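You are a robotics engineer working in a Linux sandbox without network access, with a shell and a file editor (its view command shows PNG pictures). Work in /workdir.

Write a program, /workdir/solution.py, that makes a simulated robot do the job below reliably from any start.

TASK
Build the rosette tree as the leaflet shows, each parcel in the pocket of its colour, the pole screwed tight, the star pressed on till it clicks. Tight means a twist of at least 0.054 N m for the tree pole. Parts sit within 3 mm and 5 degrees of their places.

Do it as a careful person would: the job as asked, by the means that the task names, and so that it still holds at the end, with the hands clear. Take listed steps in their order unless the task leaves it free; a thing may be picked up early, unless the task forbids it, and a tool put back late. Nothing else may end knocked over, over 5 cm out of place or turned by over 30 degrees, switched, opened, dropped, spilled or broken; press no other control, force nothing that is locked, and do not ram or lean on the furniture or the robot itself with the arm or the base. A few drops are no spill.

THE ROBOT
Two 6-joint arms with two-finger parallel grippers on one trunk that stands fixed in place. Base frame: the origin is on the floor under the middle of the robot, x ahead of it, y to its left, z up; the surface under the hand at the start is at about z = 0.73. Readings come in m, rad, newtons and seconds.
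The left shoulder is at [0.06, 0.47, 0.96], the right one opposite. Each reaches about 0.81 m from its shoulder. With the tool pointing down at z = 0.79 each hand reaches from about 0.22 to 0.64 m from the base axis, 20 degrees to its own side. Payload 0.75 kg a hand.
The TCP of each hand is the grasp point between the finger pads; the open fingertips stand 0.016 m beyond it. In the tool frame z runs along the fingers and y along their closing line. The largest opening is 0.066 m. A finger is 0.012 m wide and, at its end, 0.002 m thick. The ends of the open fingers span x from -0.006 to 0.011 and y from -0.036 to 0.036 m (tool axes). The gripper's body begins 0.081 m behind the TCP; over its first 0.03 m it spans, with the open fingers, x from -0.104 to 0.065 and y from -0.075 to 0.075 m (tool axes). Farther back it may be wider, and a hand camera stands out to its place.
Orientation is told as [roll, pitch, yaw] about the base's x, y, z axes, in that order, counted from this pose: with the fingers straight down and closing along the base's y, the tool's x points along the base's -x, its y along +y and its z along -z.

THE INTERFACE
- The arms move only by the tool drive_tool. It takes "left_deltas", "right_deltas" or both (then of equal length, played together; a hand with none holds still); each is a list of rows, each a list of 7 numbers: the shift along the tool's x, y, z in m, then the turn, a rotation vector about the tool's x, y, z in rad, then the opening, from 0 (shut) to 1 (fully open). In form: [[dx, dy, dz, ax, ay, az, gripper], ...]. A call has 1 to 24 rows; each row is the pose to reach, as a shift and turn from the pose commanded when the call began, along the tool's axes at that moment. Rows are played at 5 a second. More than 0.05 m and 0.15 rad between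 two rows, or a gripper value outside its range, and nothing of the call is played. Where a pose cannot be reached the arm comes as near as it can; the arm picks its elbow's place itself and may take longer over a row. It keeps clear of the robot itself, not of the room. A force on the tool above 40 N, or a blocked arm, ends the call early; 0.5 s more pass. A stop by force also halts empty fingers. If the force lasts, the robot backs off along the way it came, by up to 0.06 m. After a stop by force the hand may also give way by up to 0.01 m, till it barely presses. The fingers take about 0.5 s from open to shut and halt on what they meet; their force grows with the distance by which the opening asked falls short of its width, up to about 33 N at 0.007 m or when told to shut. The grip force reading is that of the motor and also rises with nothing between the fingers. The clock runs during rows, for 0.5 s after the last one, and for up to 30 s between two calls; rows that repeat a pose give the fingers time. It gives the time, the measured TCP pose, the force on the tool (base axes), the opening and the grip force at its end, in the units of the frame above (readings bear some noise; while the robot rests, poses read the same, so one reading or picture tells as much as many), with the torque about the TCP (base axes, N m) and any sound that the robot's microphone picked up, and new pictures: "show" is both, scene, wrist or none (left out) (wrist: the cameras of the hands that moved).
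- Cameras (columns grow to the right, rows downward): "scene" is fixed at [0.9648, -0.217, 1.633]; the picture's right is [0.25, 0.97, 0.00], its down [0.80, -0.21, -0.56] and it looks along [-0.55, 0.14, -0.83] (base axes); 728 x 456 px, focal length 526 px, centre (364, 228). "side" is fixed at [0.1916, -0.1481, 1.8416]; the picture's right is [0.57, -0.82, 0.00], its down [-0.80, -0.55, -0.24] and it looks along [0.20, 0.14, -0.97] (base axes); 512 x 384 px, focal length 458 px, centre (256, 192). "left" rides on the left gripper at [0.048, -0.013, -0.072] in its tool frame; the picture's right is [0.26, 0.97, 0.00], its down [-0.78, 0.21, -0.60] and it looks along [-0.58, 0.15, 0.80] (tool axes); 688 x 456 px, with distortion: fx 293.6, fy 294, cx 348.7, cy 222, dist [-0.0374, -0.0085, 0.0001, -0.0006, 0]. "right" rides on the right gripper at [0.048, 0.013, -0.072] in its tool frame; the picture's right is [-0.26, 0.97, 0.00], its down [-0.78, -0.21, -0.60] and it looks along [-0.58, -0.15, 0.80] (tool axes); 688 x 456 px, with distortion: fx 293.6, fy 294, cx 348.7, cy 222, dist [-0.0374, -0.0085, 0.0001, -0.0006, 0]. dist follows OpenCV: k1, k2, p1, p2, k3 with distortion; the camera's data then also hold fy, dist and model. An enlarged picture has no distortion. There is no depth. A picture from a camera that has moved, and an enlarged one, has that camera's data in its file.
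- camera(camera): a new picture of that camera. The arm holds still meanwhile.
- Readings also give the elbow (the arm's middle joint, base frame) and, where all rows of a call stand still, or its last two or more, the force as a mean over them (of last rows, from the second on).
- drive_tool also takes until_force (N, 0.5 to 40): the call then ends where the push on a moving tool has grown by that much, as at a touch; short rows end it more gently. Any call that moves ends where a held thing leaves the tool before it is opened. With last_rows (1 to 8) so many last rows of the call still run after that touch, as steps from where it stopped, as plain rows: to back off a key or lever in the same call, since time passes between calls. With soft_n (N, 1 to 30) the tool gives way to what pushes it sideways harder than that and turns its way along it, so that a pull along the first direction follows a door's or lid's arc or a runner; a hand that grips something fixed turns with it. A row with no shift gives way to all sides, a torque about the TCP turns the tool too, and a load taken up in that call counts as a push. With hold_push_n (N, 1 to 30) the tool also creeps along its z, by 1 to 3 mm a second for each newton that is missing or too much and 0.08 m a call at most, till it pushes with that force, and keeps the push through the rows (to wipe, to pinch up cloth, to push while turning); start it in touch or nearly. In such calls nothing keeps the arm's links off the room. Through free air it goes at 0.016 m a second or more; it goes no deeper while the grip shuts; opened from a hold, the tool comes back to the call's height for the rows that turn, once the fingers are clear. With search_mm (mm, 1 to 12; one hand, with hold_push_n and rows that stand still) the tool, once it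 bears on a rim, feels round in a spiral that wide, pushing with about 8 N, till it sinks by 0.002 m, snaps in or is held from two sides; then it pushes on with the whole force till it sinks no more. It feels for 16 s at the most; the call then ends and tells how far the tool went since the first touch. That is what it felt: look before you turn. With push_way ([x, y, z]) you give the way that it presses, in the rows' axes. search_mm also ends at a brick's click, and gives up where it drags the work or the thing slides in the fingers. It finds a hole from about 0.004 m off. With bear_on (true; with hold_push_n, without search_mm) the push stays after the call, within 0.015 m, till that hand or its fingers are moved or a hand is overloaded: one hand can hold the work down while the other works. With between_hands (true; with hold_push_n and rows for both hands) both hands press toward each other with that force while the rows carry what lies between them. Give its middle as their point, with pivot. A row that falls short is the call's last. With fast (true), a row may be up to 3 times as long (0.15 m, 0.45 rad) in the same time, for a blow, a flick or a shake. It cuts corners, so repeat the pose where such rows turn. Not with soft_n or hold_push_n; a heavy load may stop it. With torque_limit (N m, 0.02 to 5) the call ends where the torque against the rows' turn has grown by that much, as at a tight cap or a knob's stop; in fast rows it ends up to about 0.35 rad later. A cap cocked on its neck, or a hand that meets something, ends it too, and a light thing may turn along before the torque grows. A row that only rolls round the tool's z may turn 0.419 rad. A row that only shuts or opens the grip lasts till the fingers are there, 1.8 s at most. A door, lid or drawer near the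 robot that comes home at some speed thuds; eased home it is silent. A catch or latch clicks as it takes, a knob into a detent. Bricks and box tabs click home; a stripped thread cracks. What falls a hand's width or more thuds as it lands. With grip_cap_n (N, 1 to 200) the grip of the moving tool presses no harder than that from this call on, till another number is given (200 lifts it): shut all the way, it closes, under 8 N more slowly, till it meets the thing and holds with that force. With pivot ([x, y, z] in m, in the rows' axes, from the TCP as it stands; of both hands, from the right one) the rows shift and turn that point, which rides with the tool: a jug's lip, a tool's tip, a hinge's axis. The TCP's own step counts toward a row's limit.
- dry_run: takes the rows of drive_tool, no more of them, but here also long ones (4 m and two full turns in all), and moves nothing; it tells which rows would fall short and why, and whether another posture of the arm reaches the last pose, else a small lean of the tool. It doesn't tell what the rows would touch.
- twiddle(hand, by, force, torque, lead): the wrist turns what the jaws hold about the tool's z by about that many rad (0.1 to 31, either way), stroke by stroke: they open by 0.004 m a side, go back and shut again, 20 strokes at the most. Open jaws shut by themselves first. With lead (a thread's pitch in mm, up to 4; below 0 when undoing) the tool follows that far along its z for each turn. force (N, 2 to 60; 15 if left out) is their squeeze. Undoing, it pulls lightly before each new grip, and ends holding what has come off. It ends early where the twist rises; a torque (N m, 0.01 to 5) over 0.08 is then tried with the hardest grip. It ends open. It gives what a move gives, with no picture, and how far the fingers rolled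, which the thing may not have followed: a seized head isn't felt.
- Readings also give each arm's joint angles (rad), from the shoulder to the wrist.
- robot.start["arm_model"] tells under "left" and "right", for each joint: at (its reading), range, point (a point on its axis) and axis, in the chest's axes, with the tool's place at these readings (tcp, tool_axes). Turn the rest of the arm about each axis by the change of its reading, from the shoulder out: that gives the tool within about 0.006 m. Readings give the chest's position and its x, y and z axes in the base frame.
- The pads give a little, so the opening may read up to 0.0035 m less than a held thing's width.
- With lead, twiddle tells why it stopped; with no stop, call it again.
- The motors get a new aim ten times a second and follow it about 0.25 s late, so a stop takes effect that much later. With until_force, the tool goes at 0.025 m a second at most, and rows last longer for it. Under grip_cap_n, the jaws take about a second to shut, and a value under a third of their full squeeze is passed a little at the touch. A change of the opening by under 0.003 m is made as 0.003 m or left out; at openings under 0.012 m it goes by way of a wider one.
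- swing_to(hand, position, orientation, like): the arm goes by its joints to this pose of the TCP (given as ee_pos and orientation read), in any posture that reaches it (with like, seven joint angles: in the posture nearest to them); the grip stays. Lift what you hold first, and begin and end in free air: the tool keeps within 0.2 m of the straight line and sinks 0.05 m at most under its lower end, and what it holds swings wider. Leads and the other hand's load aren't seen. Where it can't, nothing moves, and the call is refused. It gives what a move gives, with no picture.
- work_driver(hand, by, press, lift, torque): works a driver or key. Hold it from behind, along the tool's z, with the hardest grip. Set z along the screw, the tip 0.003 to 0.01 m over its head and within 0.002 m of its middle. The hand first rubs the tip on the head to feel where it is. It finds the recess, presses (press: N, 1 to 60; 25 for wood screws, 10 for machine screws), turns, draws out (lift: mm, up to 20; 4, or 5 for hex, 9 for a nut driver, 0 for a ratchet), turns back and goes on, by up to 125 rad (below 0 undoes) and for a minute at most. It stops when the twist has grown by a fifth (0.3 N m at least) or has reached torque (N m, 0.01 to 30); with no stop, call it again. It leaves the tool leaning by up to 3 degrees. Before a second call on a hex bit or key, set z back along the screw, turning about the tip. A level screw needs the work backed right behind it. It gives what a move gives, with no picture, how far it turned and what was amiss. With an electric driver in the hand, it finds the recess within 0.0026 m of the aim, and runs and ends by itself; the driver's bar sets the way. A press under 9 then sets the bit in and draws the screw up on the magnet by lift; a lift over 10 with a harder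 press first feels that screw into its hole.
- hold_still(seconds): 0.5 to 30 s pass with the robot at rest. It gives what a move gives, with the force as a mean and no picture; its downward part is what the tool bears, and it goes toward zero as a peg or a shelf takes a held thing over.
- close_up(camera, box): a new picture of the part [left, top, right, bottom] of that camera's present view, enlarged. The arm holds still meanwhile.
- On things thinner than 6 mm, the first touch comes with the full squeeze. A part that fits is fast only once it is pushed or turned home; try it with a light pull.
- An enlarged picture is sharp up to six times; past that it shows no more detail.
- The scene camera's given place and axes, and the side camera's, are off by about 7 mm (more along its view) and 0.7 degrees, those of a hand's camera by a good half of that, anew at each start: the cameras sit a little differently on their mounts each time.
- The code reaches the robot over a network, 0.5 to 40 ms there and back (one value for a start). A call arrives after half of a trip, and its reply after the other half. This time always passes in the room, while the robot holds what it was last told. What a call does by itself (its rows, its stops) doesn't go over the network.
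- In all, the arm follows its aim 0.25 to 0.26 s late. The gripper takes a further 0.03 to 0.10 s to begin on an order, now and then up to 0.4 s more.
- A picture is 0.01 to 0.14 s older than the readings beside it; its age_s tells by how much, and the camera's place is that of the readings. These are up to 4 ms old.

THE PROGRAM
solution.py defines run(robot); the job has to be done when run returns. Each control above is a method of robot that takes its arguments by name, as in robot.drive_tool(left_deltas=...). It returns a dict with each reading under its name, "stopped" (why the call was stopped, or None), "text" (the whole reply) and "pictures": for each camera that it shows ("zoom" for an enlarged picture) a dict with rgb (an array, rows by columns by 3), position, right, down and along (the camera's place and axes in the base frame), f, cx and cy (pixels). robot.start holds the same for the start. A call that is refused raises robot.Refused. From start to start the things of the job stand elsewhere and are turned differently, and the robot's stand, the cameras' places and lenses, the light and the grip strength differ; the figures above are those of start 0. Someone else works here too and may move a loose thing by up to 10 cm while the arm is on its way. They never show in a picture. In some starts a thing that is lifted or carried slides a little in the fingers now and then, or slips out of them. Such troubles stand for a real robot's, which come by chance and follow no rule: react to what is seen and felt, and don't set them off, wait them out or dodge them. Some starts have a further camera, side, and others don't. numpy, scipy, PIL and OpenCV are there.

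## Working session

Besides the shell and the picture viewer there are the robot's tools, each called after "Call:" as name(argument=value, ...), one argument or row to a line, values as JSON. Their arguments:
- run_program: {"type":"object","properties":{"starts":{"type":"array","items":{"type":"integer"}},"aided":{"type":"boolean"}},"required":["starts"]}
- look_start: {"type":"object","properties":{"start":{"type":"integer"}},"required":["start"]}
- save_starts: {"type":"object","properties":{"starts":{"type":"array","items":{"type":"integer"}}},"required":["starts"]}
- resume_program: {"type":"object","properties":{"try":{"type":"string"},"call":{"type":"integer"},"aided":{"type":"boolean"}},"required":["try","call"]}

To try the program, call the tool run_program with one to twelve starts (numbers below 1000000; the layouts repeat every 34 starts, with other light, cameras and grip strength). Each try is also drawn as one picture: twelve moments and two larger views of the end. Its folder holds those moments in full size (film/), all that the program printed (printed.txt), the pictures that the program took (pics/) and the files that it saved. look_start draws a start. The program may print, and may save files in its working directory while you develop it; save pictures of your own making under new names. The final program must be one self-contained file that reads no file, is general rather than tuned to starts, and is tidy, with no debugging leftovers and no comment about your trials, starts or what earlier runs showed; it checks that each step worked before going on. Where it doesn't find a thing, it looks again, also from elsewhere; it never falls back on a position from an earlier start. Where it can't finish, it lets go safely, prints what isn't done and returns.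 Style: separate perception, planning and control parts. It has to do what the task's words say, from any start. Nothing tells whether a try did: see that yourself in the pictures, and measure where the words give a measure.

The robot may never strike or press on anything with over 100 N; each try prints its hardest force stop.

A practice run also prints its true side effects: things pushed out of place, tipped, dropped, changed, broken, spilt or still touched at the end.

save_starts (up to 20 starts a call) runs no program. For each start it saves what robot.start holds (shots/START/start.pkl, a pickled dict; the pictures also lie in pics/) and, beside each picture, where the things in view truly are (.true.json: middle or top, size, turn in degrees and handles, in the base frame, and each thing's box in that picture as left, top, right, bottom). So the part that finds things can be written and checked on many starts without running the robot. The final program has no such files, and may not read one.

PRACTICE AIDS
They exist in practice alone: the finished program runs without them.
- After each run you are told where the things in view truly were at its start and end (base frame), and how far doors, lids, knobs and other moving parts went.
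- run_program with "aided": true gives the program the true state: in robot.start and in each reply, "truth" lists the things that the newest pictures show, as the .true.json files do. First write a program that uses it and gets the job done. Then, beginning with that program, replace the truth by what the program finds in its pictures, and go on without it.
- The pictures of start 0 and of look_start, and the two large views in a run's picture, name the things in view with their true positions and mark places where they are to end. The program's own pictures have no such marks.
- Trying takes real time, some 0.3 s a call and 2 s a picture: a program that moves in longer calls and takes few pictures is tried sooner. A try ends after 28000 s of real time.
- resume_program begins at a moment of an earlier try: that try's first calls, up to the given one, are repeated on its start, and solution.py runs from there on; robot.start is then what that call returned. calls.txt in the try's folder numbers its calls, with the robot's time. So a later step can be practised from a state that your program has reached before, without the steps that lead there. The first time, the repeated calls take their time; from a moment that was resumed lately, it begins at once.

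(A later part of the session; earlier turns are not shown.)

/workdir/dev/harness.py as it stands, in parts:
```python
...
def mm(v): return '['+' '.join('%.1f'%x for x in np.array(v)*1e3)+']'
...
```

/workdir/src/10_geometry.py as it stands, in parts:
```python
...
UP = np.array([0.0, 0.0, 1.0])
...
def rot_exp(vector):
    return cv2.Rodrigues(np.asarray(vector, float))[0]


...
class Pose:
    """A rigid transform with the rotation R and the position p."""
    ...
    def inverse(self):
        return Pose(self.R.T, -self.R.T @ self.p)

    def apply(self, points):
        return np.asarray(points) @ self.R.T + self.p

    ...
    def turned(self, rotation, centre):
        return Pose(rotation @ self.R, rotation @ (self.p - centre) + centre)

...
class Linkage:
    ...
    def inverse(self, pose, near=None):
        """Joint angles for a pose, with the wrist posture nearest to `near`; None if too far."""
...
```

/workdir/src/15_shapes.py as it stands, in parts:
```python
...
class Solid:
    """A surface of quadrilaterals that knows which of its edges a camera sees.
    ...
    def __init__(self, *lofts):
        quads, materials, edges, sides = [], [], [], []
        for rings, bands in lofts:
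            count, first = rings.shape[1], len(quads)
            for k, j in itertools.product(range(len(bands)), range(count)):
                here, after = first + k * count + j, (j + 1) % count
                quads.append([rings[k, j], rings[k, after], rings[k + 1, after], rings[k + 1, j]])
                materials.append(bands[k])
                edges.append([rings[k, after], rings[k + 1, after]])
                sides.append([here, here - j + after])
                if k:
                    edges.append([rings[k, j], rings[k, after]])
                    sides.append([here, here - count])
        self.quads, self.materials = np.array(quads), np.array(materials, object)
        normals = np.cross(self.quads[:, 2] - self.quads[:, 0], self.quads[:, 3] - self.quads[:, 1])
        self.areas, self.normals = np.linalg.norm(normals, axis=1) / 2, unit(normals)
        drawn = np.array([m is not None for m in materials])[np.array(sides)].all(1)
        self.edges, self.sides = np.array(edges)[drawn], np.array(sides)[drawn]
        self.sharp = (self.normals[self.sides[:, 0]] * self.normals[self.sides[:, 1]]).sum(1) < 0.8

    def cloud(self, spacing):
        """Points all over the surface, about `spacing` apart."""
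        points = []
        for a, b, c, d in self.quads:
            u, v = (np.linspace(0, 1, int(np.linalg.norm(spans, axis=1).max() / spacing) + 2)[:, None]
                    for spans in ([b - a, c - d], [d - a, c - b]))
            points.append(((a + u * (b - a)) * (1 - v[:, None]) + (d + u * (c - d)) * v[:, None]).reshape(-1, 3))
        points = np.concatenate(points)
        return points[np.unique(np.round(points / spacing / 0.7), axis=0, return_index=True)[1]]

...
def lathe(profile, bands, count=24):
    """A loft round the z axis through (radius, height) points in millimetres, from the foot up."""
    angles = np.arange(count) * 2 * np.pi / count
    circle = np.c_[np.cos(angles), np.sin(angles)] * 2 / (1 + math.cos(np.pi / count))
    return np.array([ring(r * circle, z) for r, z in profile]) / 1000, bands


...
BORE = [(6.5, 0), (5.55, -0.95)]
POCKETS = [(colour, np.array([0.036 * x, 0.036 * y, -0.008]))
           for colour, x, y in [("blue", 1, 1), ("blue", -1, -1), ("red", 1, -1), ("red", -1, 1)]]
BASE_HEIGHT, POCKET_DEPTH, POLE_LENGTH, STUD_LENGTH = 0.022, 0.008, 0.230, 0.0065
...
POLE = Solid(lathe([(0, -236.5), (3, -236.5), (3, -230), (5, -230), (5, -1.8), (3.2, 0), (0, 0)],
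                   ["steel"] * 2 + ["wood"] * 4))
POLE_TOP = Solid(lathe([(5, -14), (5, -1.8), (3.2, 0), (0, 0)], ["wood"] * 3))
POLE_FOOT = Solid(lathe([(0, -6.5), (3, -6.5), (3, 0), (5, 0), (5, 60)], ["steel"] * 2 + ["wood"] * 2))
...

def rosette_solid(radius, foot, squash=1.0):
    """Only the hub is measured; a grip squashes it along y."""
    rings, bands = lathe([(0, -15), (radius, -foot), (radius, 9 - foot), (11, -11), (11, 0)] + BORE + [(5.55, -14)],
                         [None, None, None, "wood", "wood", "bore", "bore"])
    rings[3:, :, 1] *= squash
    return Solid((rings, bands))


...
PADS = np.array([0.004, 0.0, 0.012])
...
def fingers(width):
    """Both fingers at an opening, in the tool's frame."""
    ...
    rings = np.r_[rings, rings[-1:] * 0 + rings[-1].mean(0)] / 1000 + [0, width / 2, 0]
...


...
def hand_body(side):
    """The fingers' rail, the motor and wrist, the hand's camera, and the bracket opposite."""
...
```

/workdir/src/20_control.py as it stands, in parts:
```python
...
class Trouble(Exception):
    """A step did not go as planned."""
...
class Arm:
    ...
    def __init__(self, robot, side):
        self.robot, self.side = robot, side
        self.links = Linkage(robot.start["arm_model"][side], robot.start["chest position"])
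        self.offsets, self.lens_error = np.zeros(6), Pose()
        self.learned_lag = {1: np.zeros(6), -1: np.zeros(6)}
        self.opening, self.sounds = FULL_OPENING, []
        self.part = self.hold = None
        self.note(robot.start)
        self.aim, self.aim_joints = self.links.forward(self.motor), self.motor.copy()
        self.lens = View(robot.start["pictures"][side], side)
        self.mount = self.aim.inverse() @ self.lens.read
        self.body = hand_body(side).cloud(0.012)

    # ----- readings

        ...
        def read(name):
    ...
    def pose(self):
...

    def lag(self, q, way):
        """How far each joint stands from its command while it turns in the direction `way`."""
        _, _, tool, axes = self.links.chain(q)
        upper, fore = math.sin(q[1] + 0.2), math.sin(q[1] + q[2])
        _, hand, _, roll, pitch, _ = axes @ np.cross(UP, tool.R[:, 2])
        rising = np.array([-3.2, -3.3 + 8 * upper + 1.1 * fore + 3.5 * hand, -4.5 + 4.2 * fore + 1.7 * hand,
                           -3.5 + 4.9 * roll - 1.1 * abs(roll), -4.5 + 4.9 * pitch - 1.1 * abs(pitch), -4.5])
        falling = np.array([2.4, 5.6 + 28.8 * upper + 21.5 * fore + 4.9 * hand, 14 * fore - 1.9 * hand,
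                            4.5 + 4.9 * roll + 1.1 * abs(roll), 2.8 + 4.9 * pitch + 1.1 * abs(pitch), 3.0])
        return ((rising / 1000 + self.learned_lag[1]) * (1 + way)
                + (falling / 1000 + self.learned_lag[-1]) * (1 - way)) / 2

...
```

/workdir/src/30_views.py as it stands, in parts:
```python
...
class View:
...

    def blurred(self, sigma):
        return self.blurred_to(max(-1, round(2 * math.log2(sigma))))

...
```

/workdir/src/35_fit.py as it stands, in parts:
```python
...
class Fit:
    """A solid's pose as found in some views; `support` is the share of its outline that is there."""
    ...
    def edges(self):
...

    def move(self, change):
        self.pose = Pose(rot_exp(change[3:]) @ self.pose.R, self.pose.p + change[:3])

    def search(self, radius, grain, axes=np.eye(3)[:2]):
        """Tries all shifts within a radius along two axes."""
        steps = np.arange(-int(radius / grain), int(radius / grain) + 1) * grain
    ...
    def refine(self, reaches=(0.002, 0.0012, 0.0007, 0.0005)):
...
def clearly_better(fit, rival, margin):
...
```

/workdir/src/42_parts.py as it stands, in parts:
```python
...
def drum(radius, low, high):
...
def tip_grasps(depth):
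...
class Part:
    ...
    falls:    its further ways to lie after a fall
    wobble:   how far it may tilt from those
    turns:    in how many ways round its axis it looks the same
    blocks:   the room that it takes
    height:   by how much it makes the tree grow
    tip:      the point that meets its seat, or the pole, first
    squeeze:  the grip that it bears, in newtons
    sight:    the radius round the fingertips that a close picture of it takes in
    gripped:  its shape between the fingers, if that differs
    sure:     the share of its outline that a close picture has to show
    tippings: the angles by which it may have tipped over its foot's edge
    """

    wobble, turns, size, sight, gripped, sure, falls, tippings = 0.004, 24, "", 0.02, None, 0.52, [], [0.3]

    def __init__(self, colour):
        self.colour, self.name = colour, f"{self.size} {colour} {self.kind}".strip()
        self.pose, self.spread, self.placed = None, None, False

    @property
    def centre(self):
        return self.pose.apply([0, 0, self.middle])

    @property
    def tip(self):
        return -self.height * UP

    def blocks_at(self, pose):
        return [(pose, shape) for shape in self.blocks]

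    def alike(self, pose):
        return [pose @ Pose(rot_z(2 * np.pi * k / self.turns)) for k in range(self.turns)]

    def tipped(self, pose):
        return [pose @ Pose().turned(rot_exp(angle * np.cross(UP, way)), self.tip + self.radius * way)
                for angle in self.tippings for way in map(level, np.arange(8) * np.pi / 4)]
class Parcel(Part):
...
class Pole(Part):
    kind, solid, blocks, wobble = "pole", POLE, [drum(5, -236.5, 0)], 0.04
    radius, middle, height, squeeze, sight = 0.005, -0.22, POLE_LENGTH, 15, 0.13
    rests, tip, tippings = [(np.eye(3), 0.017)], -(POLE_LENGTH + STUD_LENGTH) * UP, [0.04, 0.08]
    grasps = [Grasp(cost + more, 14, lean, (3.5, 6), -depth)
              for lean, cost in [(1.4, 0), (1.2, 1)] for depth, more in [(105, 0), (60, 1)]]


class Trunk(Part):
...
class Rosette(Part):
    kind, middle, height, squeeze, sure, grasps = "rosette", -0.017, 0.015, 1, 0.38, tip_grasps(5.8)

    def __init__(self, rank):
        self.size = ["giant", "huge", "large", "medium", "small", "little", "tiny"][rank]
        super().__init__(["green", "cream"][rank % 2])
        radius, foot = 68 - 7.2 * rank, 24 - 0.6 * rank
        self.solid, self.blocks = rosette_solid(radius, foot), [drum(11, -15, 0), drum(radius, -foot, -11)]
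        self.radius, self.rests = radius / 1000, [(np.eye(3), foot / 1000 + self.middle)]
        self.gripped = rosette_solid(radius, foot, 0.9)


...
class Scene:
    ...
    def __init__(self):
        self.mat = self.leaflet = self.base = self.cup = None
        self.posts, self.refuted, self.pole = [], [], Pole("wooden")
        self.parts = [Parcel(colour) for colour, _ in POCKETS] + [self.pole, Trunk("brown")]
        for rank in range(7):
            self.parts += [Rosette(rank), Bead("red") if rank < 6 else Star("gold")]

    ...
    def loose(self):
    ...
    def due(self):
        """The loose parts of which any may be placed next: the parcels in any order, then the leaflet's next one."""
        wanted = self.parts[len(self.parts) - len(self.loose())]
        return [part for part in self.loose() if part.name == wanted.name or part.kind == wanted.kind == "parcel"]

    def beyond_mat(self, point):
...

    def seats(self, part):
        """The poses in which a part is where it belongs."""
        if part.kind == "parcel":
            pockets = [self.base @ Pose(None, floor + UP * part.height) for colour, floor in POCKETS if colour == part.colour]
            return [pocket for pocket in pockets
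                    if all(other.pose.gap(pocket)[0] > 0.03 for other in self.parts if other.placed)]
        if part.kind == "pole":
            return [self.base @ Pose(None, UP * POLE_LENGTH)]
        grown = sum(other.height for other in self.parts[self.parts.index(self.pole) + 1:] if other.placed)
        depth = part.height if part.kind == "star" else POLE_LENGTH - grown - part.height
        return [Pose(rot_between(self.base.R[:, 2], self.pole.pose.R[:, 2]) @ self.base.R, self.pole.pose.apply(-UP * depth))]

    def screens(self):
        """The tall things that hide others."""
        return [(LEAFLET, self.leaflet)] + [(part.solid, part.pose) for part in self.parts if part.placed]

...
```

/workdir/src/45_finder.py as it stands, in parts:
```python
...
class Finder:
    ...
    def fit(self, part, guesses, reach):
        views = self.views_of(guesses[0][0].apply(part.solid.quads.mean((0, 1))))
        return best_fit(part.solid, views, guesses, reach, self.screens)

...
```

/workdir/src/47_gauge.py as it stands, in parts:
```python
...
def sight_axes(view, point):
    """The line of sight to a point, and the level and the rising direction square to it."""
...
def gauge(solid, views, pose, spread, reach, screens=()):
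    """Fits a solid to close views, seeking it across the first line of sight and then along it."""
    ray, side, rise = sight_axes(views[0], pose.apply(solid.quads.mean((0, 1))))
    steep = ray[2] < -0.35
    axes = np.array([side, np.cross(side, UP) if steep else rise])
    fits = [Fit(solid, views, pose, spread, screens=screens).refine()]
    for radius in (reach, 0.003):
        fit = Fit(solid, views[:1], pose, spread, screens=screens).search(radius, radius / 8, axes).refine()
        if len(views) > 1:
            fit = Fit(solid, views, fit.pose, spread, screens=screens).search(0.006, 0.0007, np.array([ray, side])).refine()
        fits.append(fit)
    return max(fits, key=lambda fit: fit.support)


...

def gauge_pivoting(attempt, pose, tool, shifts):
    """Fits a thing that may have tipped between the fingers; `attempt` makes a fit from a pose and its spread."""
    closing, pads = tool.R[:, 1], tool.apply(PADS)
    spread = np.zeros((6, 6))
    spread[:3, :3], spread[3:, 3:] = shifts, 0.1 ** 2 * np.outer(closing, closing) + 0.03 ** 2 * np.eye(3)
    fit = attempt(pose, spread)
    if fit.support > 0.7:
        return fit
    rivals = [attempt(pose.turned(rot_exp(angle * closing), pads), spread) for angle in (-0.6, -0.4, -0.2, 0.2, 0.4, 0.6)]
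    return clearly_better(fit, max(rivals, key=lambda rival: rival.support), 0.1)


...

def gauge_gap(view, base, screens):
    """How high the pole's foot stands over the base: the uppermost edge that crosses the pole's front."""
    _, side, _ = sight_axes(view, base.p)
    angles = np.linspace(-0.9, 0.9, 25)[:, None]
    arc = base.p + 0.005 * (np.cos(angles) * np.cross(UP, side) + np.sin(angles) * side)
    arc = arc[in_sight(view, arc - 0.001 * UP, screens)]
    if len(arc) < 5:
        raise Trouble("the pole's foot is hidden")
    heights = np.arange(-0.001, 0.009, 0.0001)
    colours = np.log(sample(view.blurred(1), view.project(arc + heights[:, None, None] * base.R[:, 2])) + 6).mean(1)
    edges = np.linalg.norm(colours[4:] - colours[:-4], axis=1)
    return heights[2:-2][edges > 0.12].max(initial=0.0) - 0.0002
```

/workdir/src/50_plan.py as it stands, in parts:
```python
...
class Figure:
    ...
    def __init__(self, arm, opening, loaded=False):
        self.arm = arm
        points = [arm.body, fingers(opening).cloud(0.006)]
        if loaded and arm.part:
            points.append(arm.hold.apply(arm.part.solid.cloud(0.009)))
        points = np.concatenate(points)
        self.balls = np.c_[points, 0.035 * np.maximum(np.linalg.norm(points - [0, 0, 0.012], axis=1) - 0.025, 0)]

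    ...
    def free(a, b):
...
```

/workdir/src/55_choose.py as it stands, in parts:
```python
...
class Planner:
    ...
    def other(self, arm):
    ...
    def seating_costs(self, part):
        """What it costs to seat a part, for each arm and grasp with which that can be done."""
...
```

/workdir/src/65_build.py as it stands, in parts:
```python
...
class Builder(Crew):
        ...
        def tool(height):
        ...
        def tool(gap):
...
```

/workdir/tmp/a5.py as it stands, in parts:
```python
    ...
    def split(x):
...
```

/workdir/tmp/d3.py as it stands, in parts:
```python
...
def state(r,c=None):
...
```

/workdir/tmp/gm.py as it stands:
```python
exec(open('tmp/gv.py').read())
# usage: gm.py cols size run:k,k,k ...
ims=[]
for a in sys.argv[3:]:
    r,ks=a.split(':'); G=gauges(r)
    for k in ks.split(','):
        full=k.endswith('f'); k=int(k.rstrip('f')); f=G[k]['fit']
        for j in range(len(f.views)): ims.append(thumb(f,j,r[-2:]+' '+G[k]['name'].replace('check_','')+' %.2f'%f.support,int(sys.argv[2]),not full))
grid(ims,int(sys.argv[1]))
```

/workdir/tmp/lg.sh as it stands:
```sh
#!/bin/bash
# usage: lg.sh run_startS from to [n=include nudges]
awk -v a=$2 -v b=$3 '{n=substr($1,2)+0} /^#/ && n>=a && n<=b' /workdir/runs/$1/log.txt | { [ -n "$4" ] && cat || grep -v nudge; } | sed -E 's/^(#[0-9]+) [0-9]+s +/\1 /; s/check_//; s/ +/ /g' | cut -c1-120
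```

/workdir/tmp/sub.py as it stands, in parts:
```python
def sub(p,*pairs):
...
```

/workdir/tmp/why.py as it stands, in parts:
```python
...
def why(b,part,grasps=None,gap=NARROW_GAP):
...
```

View /workdir/tmp/a.png

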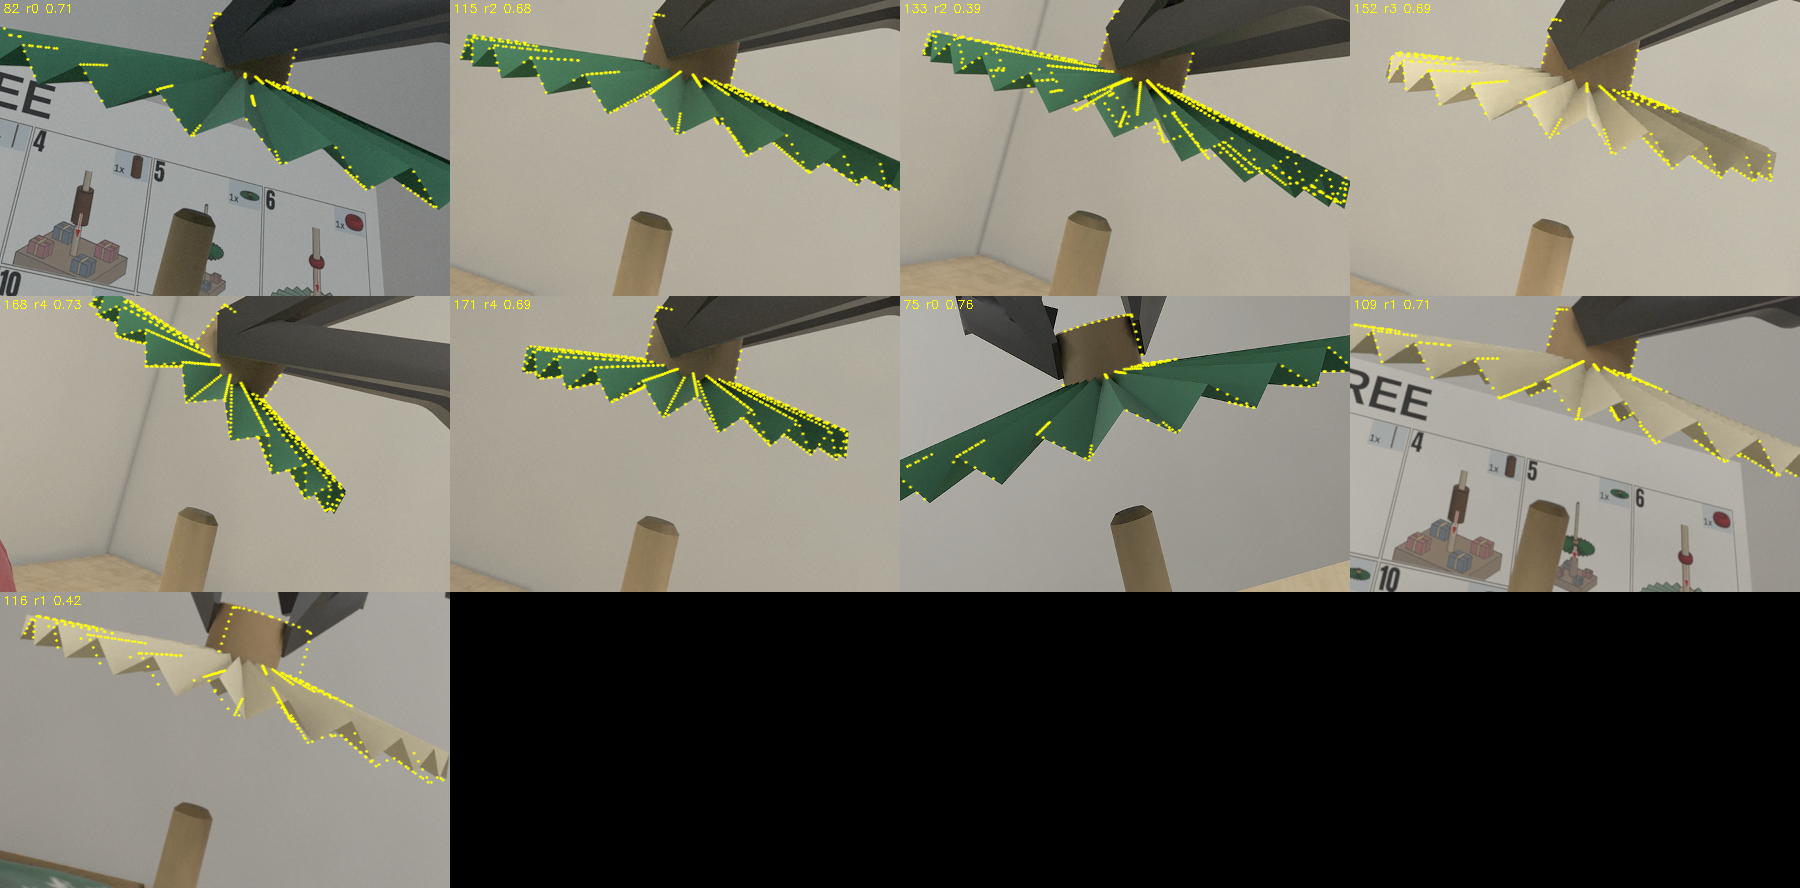

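```bash
cd /workdir && tmp/lg.sh 042_start18 240 273 | cut -c1-110; python3 tmp/gm.py 6 300 042_start18:33f,34f,35f,37f,38f,48f,53f,54f,55f,56f,57f; cat tmp/why.py; python3 - <<'P'
exec(open('tmp/d3.py').read())
import glob
cs=sorted(int(f.split('_')[-1][:-4]) for f in glob.glob('runs/042_start2/state_*.pkl')); print(cs)
b=state('042_start2',cs[-1]); s=b.scene
print(mm(s.base.p),mm(s.cup.p),mm(s.leaflet.p),[mm(p.p) for p in s.posts],[(p.name,mm(p.centre)) for p in s.parts[:6] if p.pose])
P
```

```text
#243 g29 lying PARCEL n2 sup 0.91 d [0.1 -0.2 0.1] [-0.0 0.1 0.1]
#251 grip 0.0357 5.0
#254 g30 held PARCEL n1 sup 0.73 d [-0.1 -0.1 -0.3] [0.2 0.0 0.5]
#254 DELIVER red parcel 4
#258 g31 held PARCEL n1 sup 0.83 d [0.4 -0.6 0.1] [-0.3 -0.0 -0.4]
#261 g32 held PARCEL n1 sup 0.77 d [0.2 -0.1 -0.2] [0.0 -0.0 -0.1]
#261 g33 base BASE n1 sup 0.88 d [-2.1 -1.0 0.5] [0.2 0.1 0.3]
#273 g34 held PARCEL n1 sup 0.77 d [-0.0 -0.6 1.5] [0.3 0.5 -0.4]
exec(open('tmp/d3.py').read())
def why(b,part,grasps=None,gap=NARROW_GAP):
    S=b.scene; out=collections.Counter()
    names=['table','mat','deck']+['own']*len(part.blocks); an=['base','fx','fy']+[p.name for p in S.parts if p.placed for _ in p.blocks]+['leaflet']+['post']*len(S.posts)+['cup']+[p.name for p in S.loose() if p.pose and p is not part for _ in p.blocks]
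    near=Room(S.ground()+part.blocks_at(part.pose)); apart=Room(S.tree()+S.things(part))
    for a in b.arms.values():
        for g in grasps or part.grasps:
            F=Figure(a,g.width+gap)
            for pose in part.alike(part.pose):
                t=pose@g.pose; poses=[t.shifted(UP*HOVER*s) for s in (1,.35,0)]
                for j in joint_runs(a.links,poses):
                    c=posture_cost(a.links,j); st=np.linalg.norm(np.array([a.links.chain(q)[1] for q in j])-a.links.shoulder,axis=1).max()
                    B=np.concatenate([F.at(q) for q in j]); dn=(near.distances(B[:,:3])-B[:,3]).min(1); da=(apart.distances(B[:,:3])-B[:,3]).min(1)
                    yield (a.side,g.lean,g.exact,round(np.degrees(np.arctan2(t.R[1,1],t.R[0,1])-np.pi/2)),round(c,1),round(st,3),names[dn.argmin()],round(dn.min()*1e3,1),an[da.argmin()],round(da.min()*1e3,1))
if sys.argv[0].endswith('why.py'):
    b=state('041_start8',513); 
    for r in sorted(why(b,b.scene.loose()[0]),key=lambda r:-r[-1])[:14]: print(*r)
    b=state('041_start11',1428)
    for r in sorted(why(b,b.scene.loose()[0]),key=lambda r:-r[-3])[:10]: print(*r)
[94, 113, 134, 155, 175, 198, 1438]
[523.8 -8.9 758.8] [608.6 -108.9 768.8] [659.2 -8.2 739.0] [] [('blue parcel', '[487.9 -45.2 763.0]'), ('red parcel', '[488.2 26.4 762.9]'), ('red parcel', '[560.0 -44.8 762.4]'), ('wooden pole', '[608.6 -108.9 752.0]'), ('brown trunk', '[627.2 188.7 761.9]')]
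```

View /workdir/tmp/a.png

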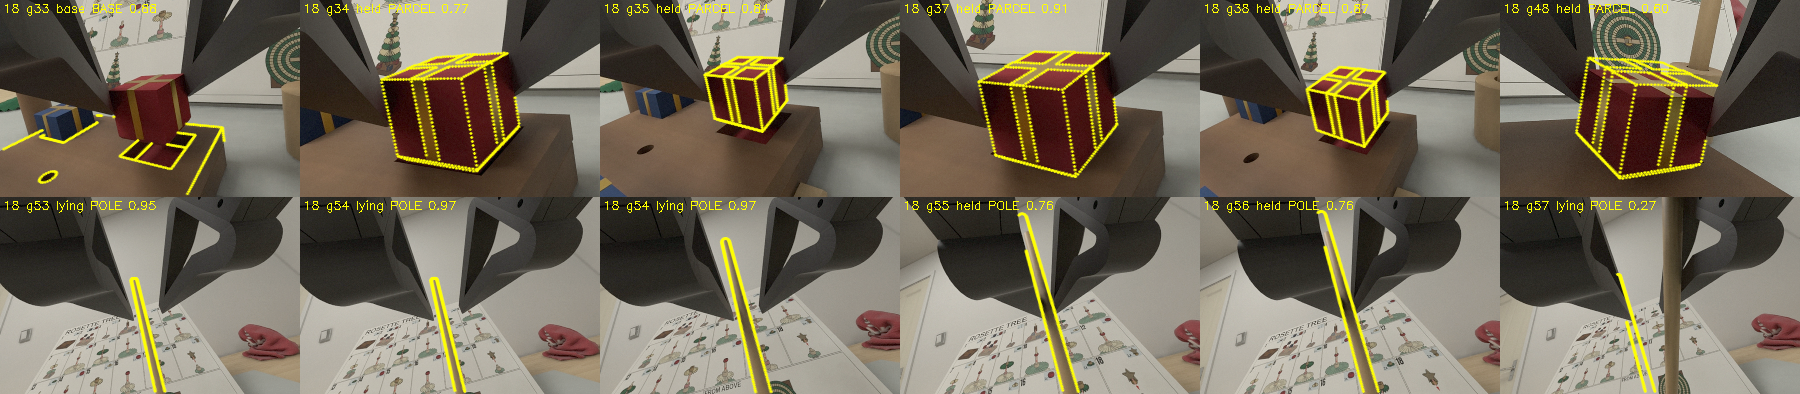

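```bash
cd /workdir && cat > tmp/w2.py <<'P'
exec(open('tmp/why.py').read().split("if sys.argv")[0])
b=state('042_start2',198); s=b.scene
L=[p for p in s.loose() if p.kind=='parcel']; print([(p.name,mm(p.centre)) for p in L])
part=[p for p in L if p.centre[0]>0.6][0]
for p in L:
    if p is not part: p.pose=s.seats(p)[0]; p.placed=True
R=list(why(b,part))
for r in sorted(R,key=lambda r:-min(r[-1],r[-3]+3.5))[:16]: print(*r)
print('put',len(b.planner.seating_costs(part)))
b=state('042_start18',366)
a=b.arms['right']; print(a.links.limits.round(2).tolist())
P
python3 tmp/w2.py; grep -E '^#289 ' runs/042_start18/calls.log | wc -c;  grep -E '^#(27[4-9]|28[0-9]) ' runs/042_start18/log.txt | grep nudge; sed -n '286,292p' runs/042_start18/calls.txt | cut -c1-400
```

```text
265
#277 460s       nudge [1.6 -4.2 -2.5] F [-14.9 -10.3   3.2]
#278 461s       nudge [-0.3 -1.4 -1.3] F [-21.7 -18.7   3.7]
#279 461s       nudge [-0.2 -0.1 0.2] F [-11.  -10.4   3.4]
#280 462s       nudge [-0.2 -0.1 2.6] F [-9.3 -6.7  3.1]
#281 463s       nudge [-0.3 0.2 2.1] F [-20.7 -15.9   3.7]
#282 464s       nudge [1.4 0.1 2.9] F [-8.6 -7.9  4.2]
286 317.4 s drive_tool
287 317.4 s close_up
288 320.3 s drive_tool
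289 321.0 s swing_to
290 322.2 s drive_tool
291 323.3 s drive_tool
292 325.6 s swing_toTraceback (most recent call last):
  File "/workdir/tmp/w2.py", line 3, in <module>
    L=[p for p in s.loose() if p.kind=='parcel']; print([(p.name,mm(p.centre)) for p in L])
                                                                    ^^^^^^^^
  File "<string>", line 67, in centre
AttributeError: 'NoneType' object has no attribute 'apply'
```

View /workdir/runs/042_start2/film.png

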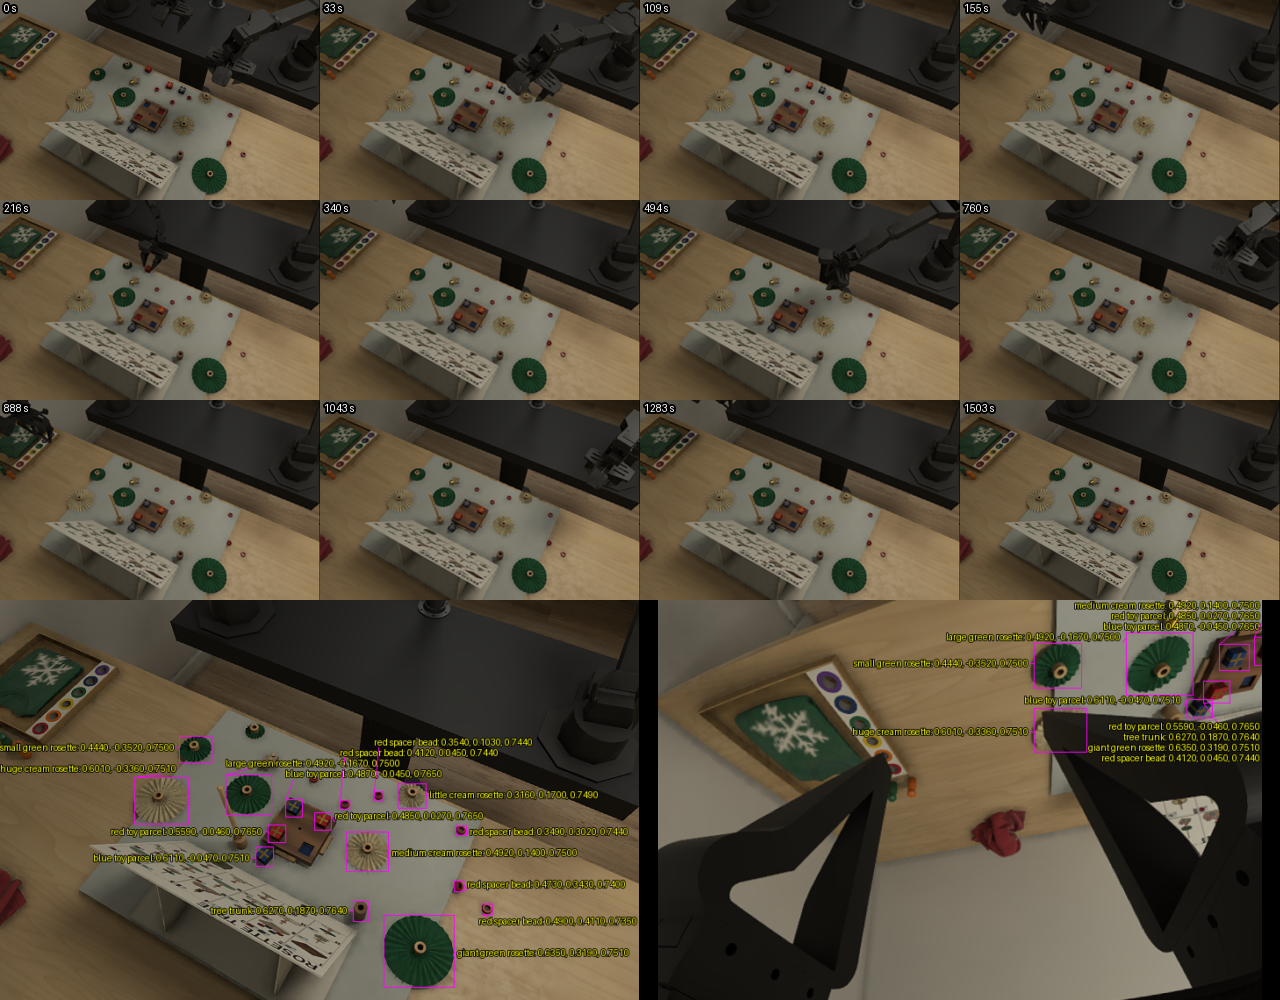

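```bash
cd /workdir && grep -h SURVEY runs/042_start2/log.txt | cut -c1-80 | head -5; for s in 1 4 5 6 7 9 18; do grep -h -m1 SURVEY runs/042_start$s/log.txt | cut -c1-80; done; ls runs/042_start2/survey_* | head -30 | tr '\n' ' '; python3 tmp/d3.py 042_start2@47 2>&1 | tail -3
```

```text
#94 150s SURVEY missing: []
#320 470s SURVEY missing: []
#418 590s SURVEY missing: []
#500 684s SURVEY missing: []
#582 810s SURVEY missing: []
#94 163s SURVEY missing: []
#94 147s SURVEY missing: []
#94 139s SURVEY missing: []
#94 144s SURVEY missing: []
#94 147s SURVEY missing: []
#94 117s SURVEY missing: []
#94 124s SURVEY missing: []
runs/042_start2/survey_1066.pkl runs/042_start2/survey_1162.pkl runs/042_start2/survey_1260.pkl runs/042_start2/survey_1358.pkl runs/042_start2/survey_1438.pkl runs/042_start2/survey_320.pkl runs/042_start2/survey_418.pkl runs/042_start2/survey_500.pkl runs/042_start2/survey_582.pkl runs/042_start2/survey_680.pkl runs/042_start2/survey_778.pkl runs/042_start2/survey_870.pkl runs/042_start2/survey_94.pkl runs/042_start2/survey_968.pkl     b=state(r); V=pickle.load(open(rundir(r)+f'/survey_{c}.pkl','rb'))
                              ~~~~^^^^^^^^^^^^^^^^^^^^^^^^^^^^^^^^^^^
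FileNotFoundError: [Errno 2] No such file or directory: 'runs/042_start2/survey_47.pkl'
```

```bash
cd /workdir && cat > tmp/w2.py <<'P'
exec(open('tmp/why.py').read().split("if sys.argv")[0])
b=state('042_start2',94); s=b.scene
L=[p for p in s.loose() if p.kind=='parcel']; print([(p.name,mm(p.centre)) for p in L], mm(s.pole.centre), mm(s.pole.pose.p))
part=[p for p in L if p.centre[0]>0.6][0]
for stage in (0,1):
  R=list(why(b,part))
  print(len(R))
  for r in sorted(R,key=lambda r:-min(r[-1],r[-3]+3.5))[:10]: print(*r)
  for p in L:
    if p is not part and not p.placed: p.pose=s.seats(p)[0]; p.placed=True
print('put',len(b.planner.seating_costs(part)))
b=state('042_start18',366)
a=b.arms['right']; print(a.links.limits.round(2).tolist())
P
python3 tmp/w2.py; grep ERRAND runs/042_start2/log.txt
```

```text
[('blue parcel', '[337.9 58.2 749.4]'), ('blue parcel', '[612.4 -45.8 747.1]'), ('red parcel', '[342.2 -5.9 748.8]'), ('red parcel', '[305.5 -143.0 749.2]')] [608.3 -110.5 753.6] [612.5 -115.7 973.5]
70
right 0.8 False 14 0.2 0.567 own 3.9 wooden pole 5.6
right 0.8 False 14 0.6 0.567 own 3.9 wooden pole 5.6
right 0.8 False 2 3.9 0.581 own 4.4 base 4.7
right 0.8 False 2 4.3 0.581 own 4.4 base 4.7
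right 0.8 False 14 0.2 0.567 own 3.9 base 3.0
right 0.8 False 14 0.6 0.567 own 3.9 base 3.0
right 0.8 False 14 0.1 0.562 own 4.2 base 1.8
right 0.8 False 14 0.5 0.562 own 4.2 base 1.8
right 0.95 False 69 0.6 0.563 own 4.4 wooden pole -5.4
right 0.95 False 69 0.8 0.563 own 4.4 wooden pole -5.4
70
right 0.8 False 2 3.9 0.581 own 4.4 base 4.7
right 0.8 False 2 4.3 0.581 own 4.4 base 4.7
right 0.8 False 14 0.2 0.567 own 3.9 red parcel 1.6
right 0.8 False 14 0.6 0.567 own 3.9 red parcel 1.6
right 0.8 False 14 0.2 0.567 own 3.9 red parcel 0.4
right 0.8 False 14 0.6 0.567 own 3.9 red parcel 0.4
right 0.8 False 14 0.1 0.562 own 4.2 red parcel -0.2
right 0.8 False 14 0.5 0.562 own 4.2 red parcel -0.2
right 0.95 False 69 0.6 0.563 own 4.4 wooden pole -5.4
right 0.95 False 69 0.8 0.563 own 4.4 wooden pole -5.4
put 42
[[-2.95, 2.95], [-1.72, 1.2], [0.13, 3.01], [-2.95, 2.95], [-1.73, 2.1], [-2.95, 2.95]]
#94 186s ERRAND blue parcel right lean 0.35 cost 0.1 at [337.9 58.2 749.4] 
#134 252s ERRAND red parcel left lean 0.35 cost 0.4 at [342.2 -5.9 748.8] 
#175 312s ERRAND red parcel right lean 0.6 cost 0.9 at [305.5 -143.0 749.2] 
```

```bash
cd /workdir && cp -r src tmp/src_042 && python3 - <<'P'
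exec(open('tmp/sub.py').read())
# ---- shapes
sub('src/15_shapes.py',
'''        quads, materials, edges, sides = [], [], [], []
''','''        self.lofts, quads, materials, edges, sides = lofts, [], [], [], []
''',
'''    def cloud(self, spacing):''','''    @property
    def middle(self):
        return self.edges.mean((0, 1))

    def joined(self, others):
        """This solid together with others, each given with its pose in this one's frame."""
        return Solid(*self.lofts, *((pose.apply(rings), bands) for other, pose in others for rings, bands in other.lofts))

    def cloud(self, spacing):''',
'POLE_TOP = Solid(lathe([(5, -14),','POLE_TOP = Solid(lathe([(5, -30),',
'''def rosette_solid(radius, foot, squash=1.0):
    """Only the hub is measured; a grip squashes it along y."""
    rings, bands = lathe([(0, -15), (radius, -foot), (radius, 9 - foot), (11, -11), (11, 0)] + BORE + [(5.55, -14)],
                         [None, None, None, "wood", "wood", "bore", "bore"])
    rings[3:, :, 1] *= squash
    return Solid((rings, bands))
''','''def rosette_solid(radius, foot, squash=1.0, pleats=None):
    """The hub, which a grip squashes along y, in the hull of the pleats, of which only the contour can count."""
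    hull = [(0, -15), (radius, -foot), (radius, 0.1 - foot), (radius, 5.3 - foot), (radius - 0.1, 5.4 - foot), (11.1, -11.7)]
    rings, bands = lathe(hull + [(11, -11.6), (11, 0)] + BORE + [(5.55, -14)],
                         [None, None, pleats, None, pleats, None, "wood", "wood", "bore", "bore"])
    rings[5:, :, 1] *= squash
    return Solid((rings, bands))
''')
sub('src/20_control.py',
'''        self.body = hand_body(side).cloud(0.012)
''','''        self.body = hand_body(side)
        self.body_points = self.body.cloud(0.012)
''',
'''    def lag(self, q, way):''','''    @property
    def hand(self):
        """The fingers and the hand's body, each with its pose."""
        return [(fingers(self.width), self.pose), (self.body, self.pose)]

    def lag(self, q, way):''')
sub('src/50_plan.py','points = [arm.body, ','points = [arm.body_points, ')
sub('src/30_views.py','''    def blurred(self, sigma):''','''    def move(self, change):
        """Corrects the camera's pose; what screens it rides along."""
        self.pose, self.screens = change @ self.pose, [(solid, change @ pose) for solid, pose in self.screens]

    def blurred(self, sigma):''')
# ---- gauges
s=open('src/47_gauge.py').read()
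a,b=s.index('def gauge_pivoting'),s.index('def gauge_gap')
s=s[:a]+'''def anchor(view, solid, pose, tilt, screens):
    """Corrects a view by a solid whose pose is taken as known, so that views from afar agree; gives the correction."""
    fit = gauge(solid, [view], pose, [0.004] * 3 + [tilt] * 3, 0.014, screens)
    if fit.support < 0.45:
        raise Trouble("the watching hand does not find its bearings")
    change = pose @ fit.pose.inverse()
    view.move(change)
    return change


def gauge_pivoting(attempt, pose, tool, shifts, free=True):
    """Fits a thing between the fingers, `free` to have tipped; `attempt` makes a fit from a pose and its spread."""
    closing, pads = tool.R[:, 1], tool.apply(PADS)
    spread = np.zeros((6, 6))
    spread[:3, :3], spread[3:, 3:] = shifts, free * (0.1 ** 2 * np.outer(closing, closing) + 0.03 ** 2 * np.eye(3))
    fit = attempt(pose, spread + 1e-8 * np.eye(6))
    if fit.support > 0.7 or not free:
        return fit
    rivals = [attempt(pose.turned(rot_exp(angle * closing), pads), fit.spread) for angle in (-0.6, -0.4, -0.2, 0.2, 0.4, 0.6)]
    return clearly_better(fit, max(rivals, key=lambda rival: rival.support), 0.12)


def gauge_held(part, view, pose, screens):
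    """Fits a part in the hand whose camera took the view. It may have slid, but hardly come nearer."""
    ray, side, _ = sight_axes(view, view.tool.p)
    shifts = 0.003 ** 2 * np.outer(UP, UP) + 0.0007 ** 2 * (np.eye(3) - np.outer(ray, ray))

    def attempt(start, spread):
        return Fit(part.gripped, [view], start, spread, screens=screens).search(0.005, 0.0006, np.array([side, UP])).refine()
    return gauge_pivoting(attempt, pose, view.tool, shifts, part.shows_tilt)


def gauge_shown(solid, views, pose, hand, screens):
    """Fits a solid in the other hand, which hides part of it wherever the two are found to be."""
    def attempt(start, spread):
        return gauge(solid.joined((shape, start.inverse() @ tool) for shape, tool in hand), views, start, spread, 0.008, screens)
    return gauge_pivoting(attempt, pose, hand[0][1], 0.004 ** 2 * np.eye(3))


'''+s[b:]
s=s.replace('pose.apply(solid.quads.mean((0, 1)))','pose.apply(solid.middle)')
open('src/47_gauge.py','w').write(s)
sub('src/45_finder.py','part.solid.quads.mean((0, 1))','part.solid.middle')
# ---- parts
sub('src/42_parts.py',
'''    gripped:  its shape between the fingers, if that differs
''','''    gripped:  its shape between the fingers, as that hand's camera can measure it
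    shown:    the same for the other hand's camera
    shows_tilt: whether the holding hand's camera can tell how it has tipped between the fingers
''',
'''    wobble, turns, size, sight, gripped, sure, falls, tippings = 0.004, 24, "", 0.02, None, 0.52, [], [0.3]

    def __init__(self, colour):
        self.colour, self.name = colour, f"{self.size} {colour} {self.kind}".strip()
''','''    wobble, turns, size, sight, shows_tilt, sure, falls, tippings = 0.004, 24, "", 0.02, True, 0.52, [], [0.3]

    def __init__(self, colour):
        self.colour, self.name = colour, f"{self.size} {colour} {self.kind}".strip()
        self.gripped = self.shown = self.solid
''',
'''    kind, solid, blocks, wobble = "pole", POLE, [drum(5, -236.5, 0)], 0.04
''','''    kind, solid, blocks, wobble, shows_tilt = "pole", POLE, [drum(5, -236.5, 0)], 0.04, False
''',
'''    kind, middle, height, squeeze, sure, grasps = "rosette", -0.017, 0.015, 1, 0.38, tip_grasps(5.8)

    def __init__(self, rank):
        self.size = ["giant", "huge", "large", "medium", "small", "little", "tiny"][rank]
        super().__init__(["green", "cream"][rank % 2])
        radius, foot = 68 - 7.2 * rank, 24 - 0.6 * rank
        self.solid, self.blocks = rosette_solid(radius, foot), [drum(11, -15, 0), drum(radius, -foot, -11)]
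        self.radius, self.rests = radius / 1000, [(np.eye(3), foot / 1000 + self.middle)]
        self.gripped = rosette_solid(radius, foot, 0.9)
''','''    kind, middle, height, squeeze, sure, shows_tilt = "rosette", -0.017, 0.015, 1, 0.38, False
    grasps = tip_grasps(5.8)

    def __init__(self, rank):
        radius, foot = 68 - 7.2 * rank, 24 - 0.6 * rank
        self.size = ["giant", "huge", "large", "medium", "small", "little", "tiny"][rank]
        self.solid, self.blocks = rosette_solid(radius, foot), [drum(11, -15, 0), drum(radius, -foot, -11)]
        self.radius, self.rests = radius / 1000, [(np.eye(3), foot / 1000 + self.middle)]
        super().__init__(["green", "cream"][rank % 2])
        self.gripped, self.shown = rosette_solid(radius, foot, 0.9), rosette_solid(radius, foot, 0.9, "card")
''',
'''self.parts = [Parcel(colour) for colour, _ in POCKETS] + [self.pole, Trunk("brown")]''',
'''self.parts = [Parcel(colour) for colour in ("blue", "red") * 2] + [self.pole, Trunk("brown")]''',
'''        """The loose parts of which any may be placed next: the parcels in any order, then the leaflet's next one."""
        wanted = self.parts[len(self.parts) - len(self.loose())]
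        return [part for part in self.loose() if part.name == wanted.name or part.kind == wanted.kind == "parcel"]
''','''        """The loose parts that are like the one to be placed next."""
        wanted = self.parts[len(self.parts) - len(self.loose())]
        return [part for part in self.loose() if part.name == wanted.name]

    def move_base(self, pose):
        """Corrects the base's pose, and with it those of all that has been put on it."""
        for part in self.parts:
            if part.placed:
                part.pose = pose @ self.base.inverse() @ part.pose
        self.base = pose
''')
s=open('src/42_parts.py').read()
a,b=s.index('    def seats(self, part):'),s.index('    def screens(self):')
s=s[:a]+'''    def seat(self, part):
        """The pose in which a part that is due belongs. The far pockets are filled first, while the way is free."""
        if part.kind == "parcel":
            pockets = [self.base @ Pose(None, floor + UP * part.height) for colour, floor in POCKETS if colour == part.colour]
            filled = sum(other.placed for other in self.parts if other.name == part.name)
            return sorted(pockets, key=lambda pocket: -pocket.p[0])[filled]
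        grown = sum(other.height for other in self.parts[self.parts.index(self.pole) + 1:] if other.placed)
        height = {"pole": POLE_LENGTH, "star": POLE_LENGTH - part.height}.get(part.kind, grown + part.height)
        return self.base @ Pose(None, UP * height)

'''+s[b:]
open('src/42_parts.py','w').write(s)
P
grep -n "seats(" src/*.py | cut -c1-150
```

```text
src/55_choose.py:74:        for seat in scene.seats(part):
src/55_choose.py:83:        tools = [pose @ hold.inverse() for pose in pole.alike(scene.seats(pole)[0])][::-1] * 2
src/55_choose.py:169:            part.pose, part.placed = self.scene.seats(part)[0], True
src/65_build.py:107:        self.check_base([view], [(POLE, scene.seats(scene.pole)[0])])
src/65_build.py:130:                pole.pose, arm.part, self.unfastened = scene.seats(pole)[0], None, (pole, run)
src/65_build.py:165:                pole.pose, pole.placed, self.unfastened = scene.seats(pole)[0], True, None
src/65_build.py:219:        seat = Pose(axes, scene.seats(part)[0].p)
src/65_build.py:230:        view, seat = arm.look(star.pose.p + 0.02 * UP, star.sight), self.scene.seats(star)[0]
src/65_build.py:304:            for seat in scene.seats(part):
```

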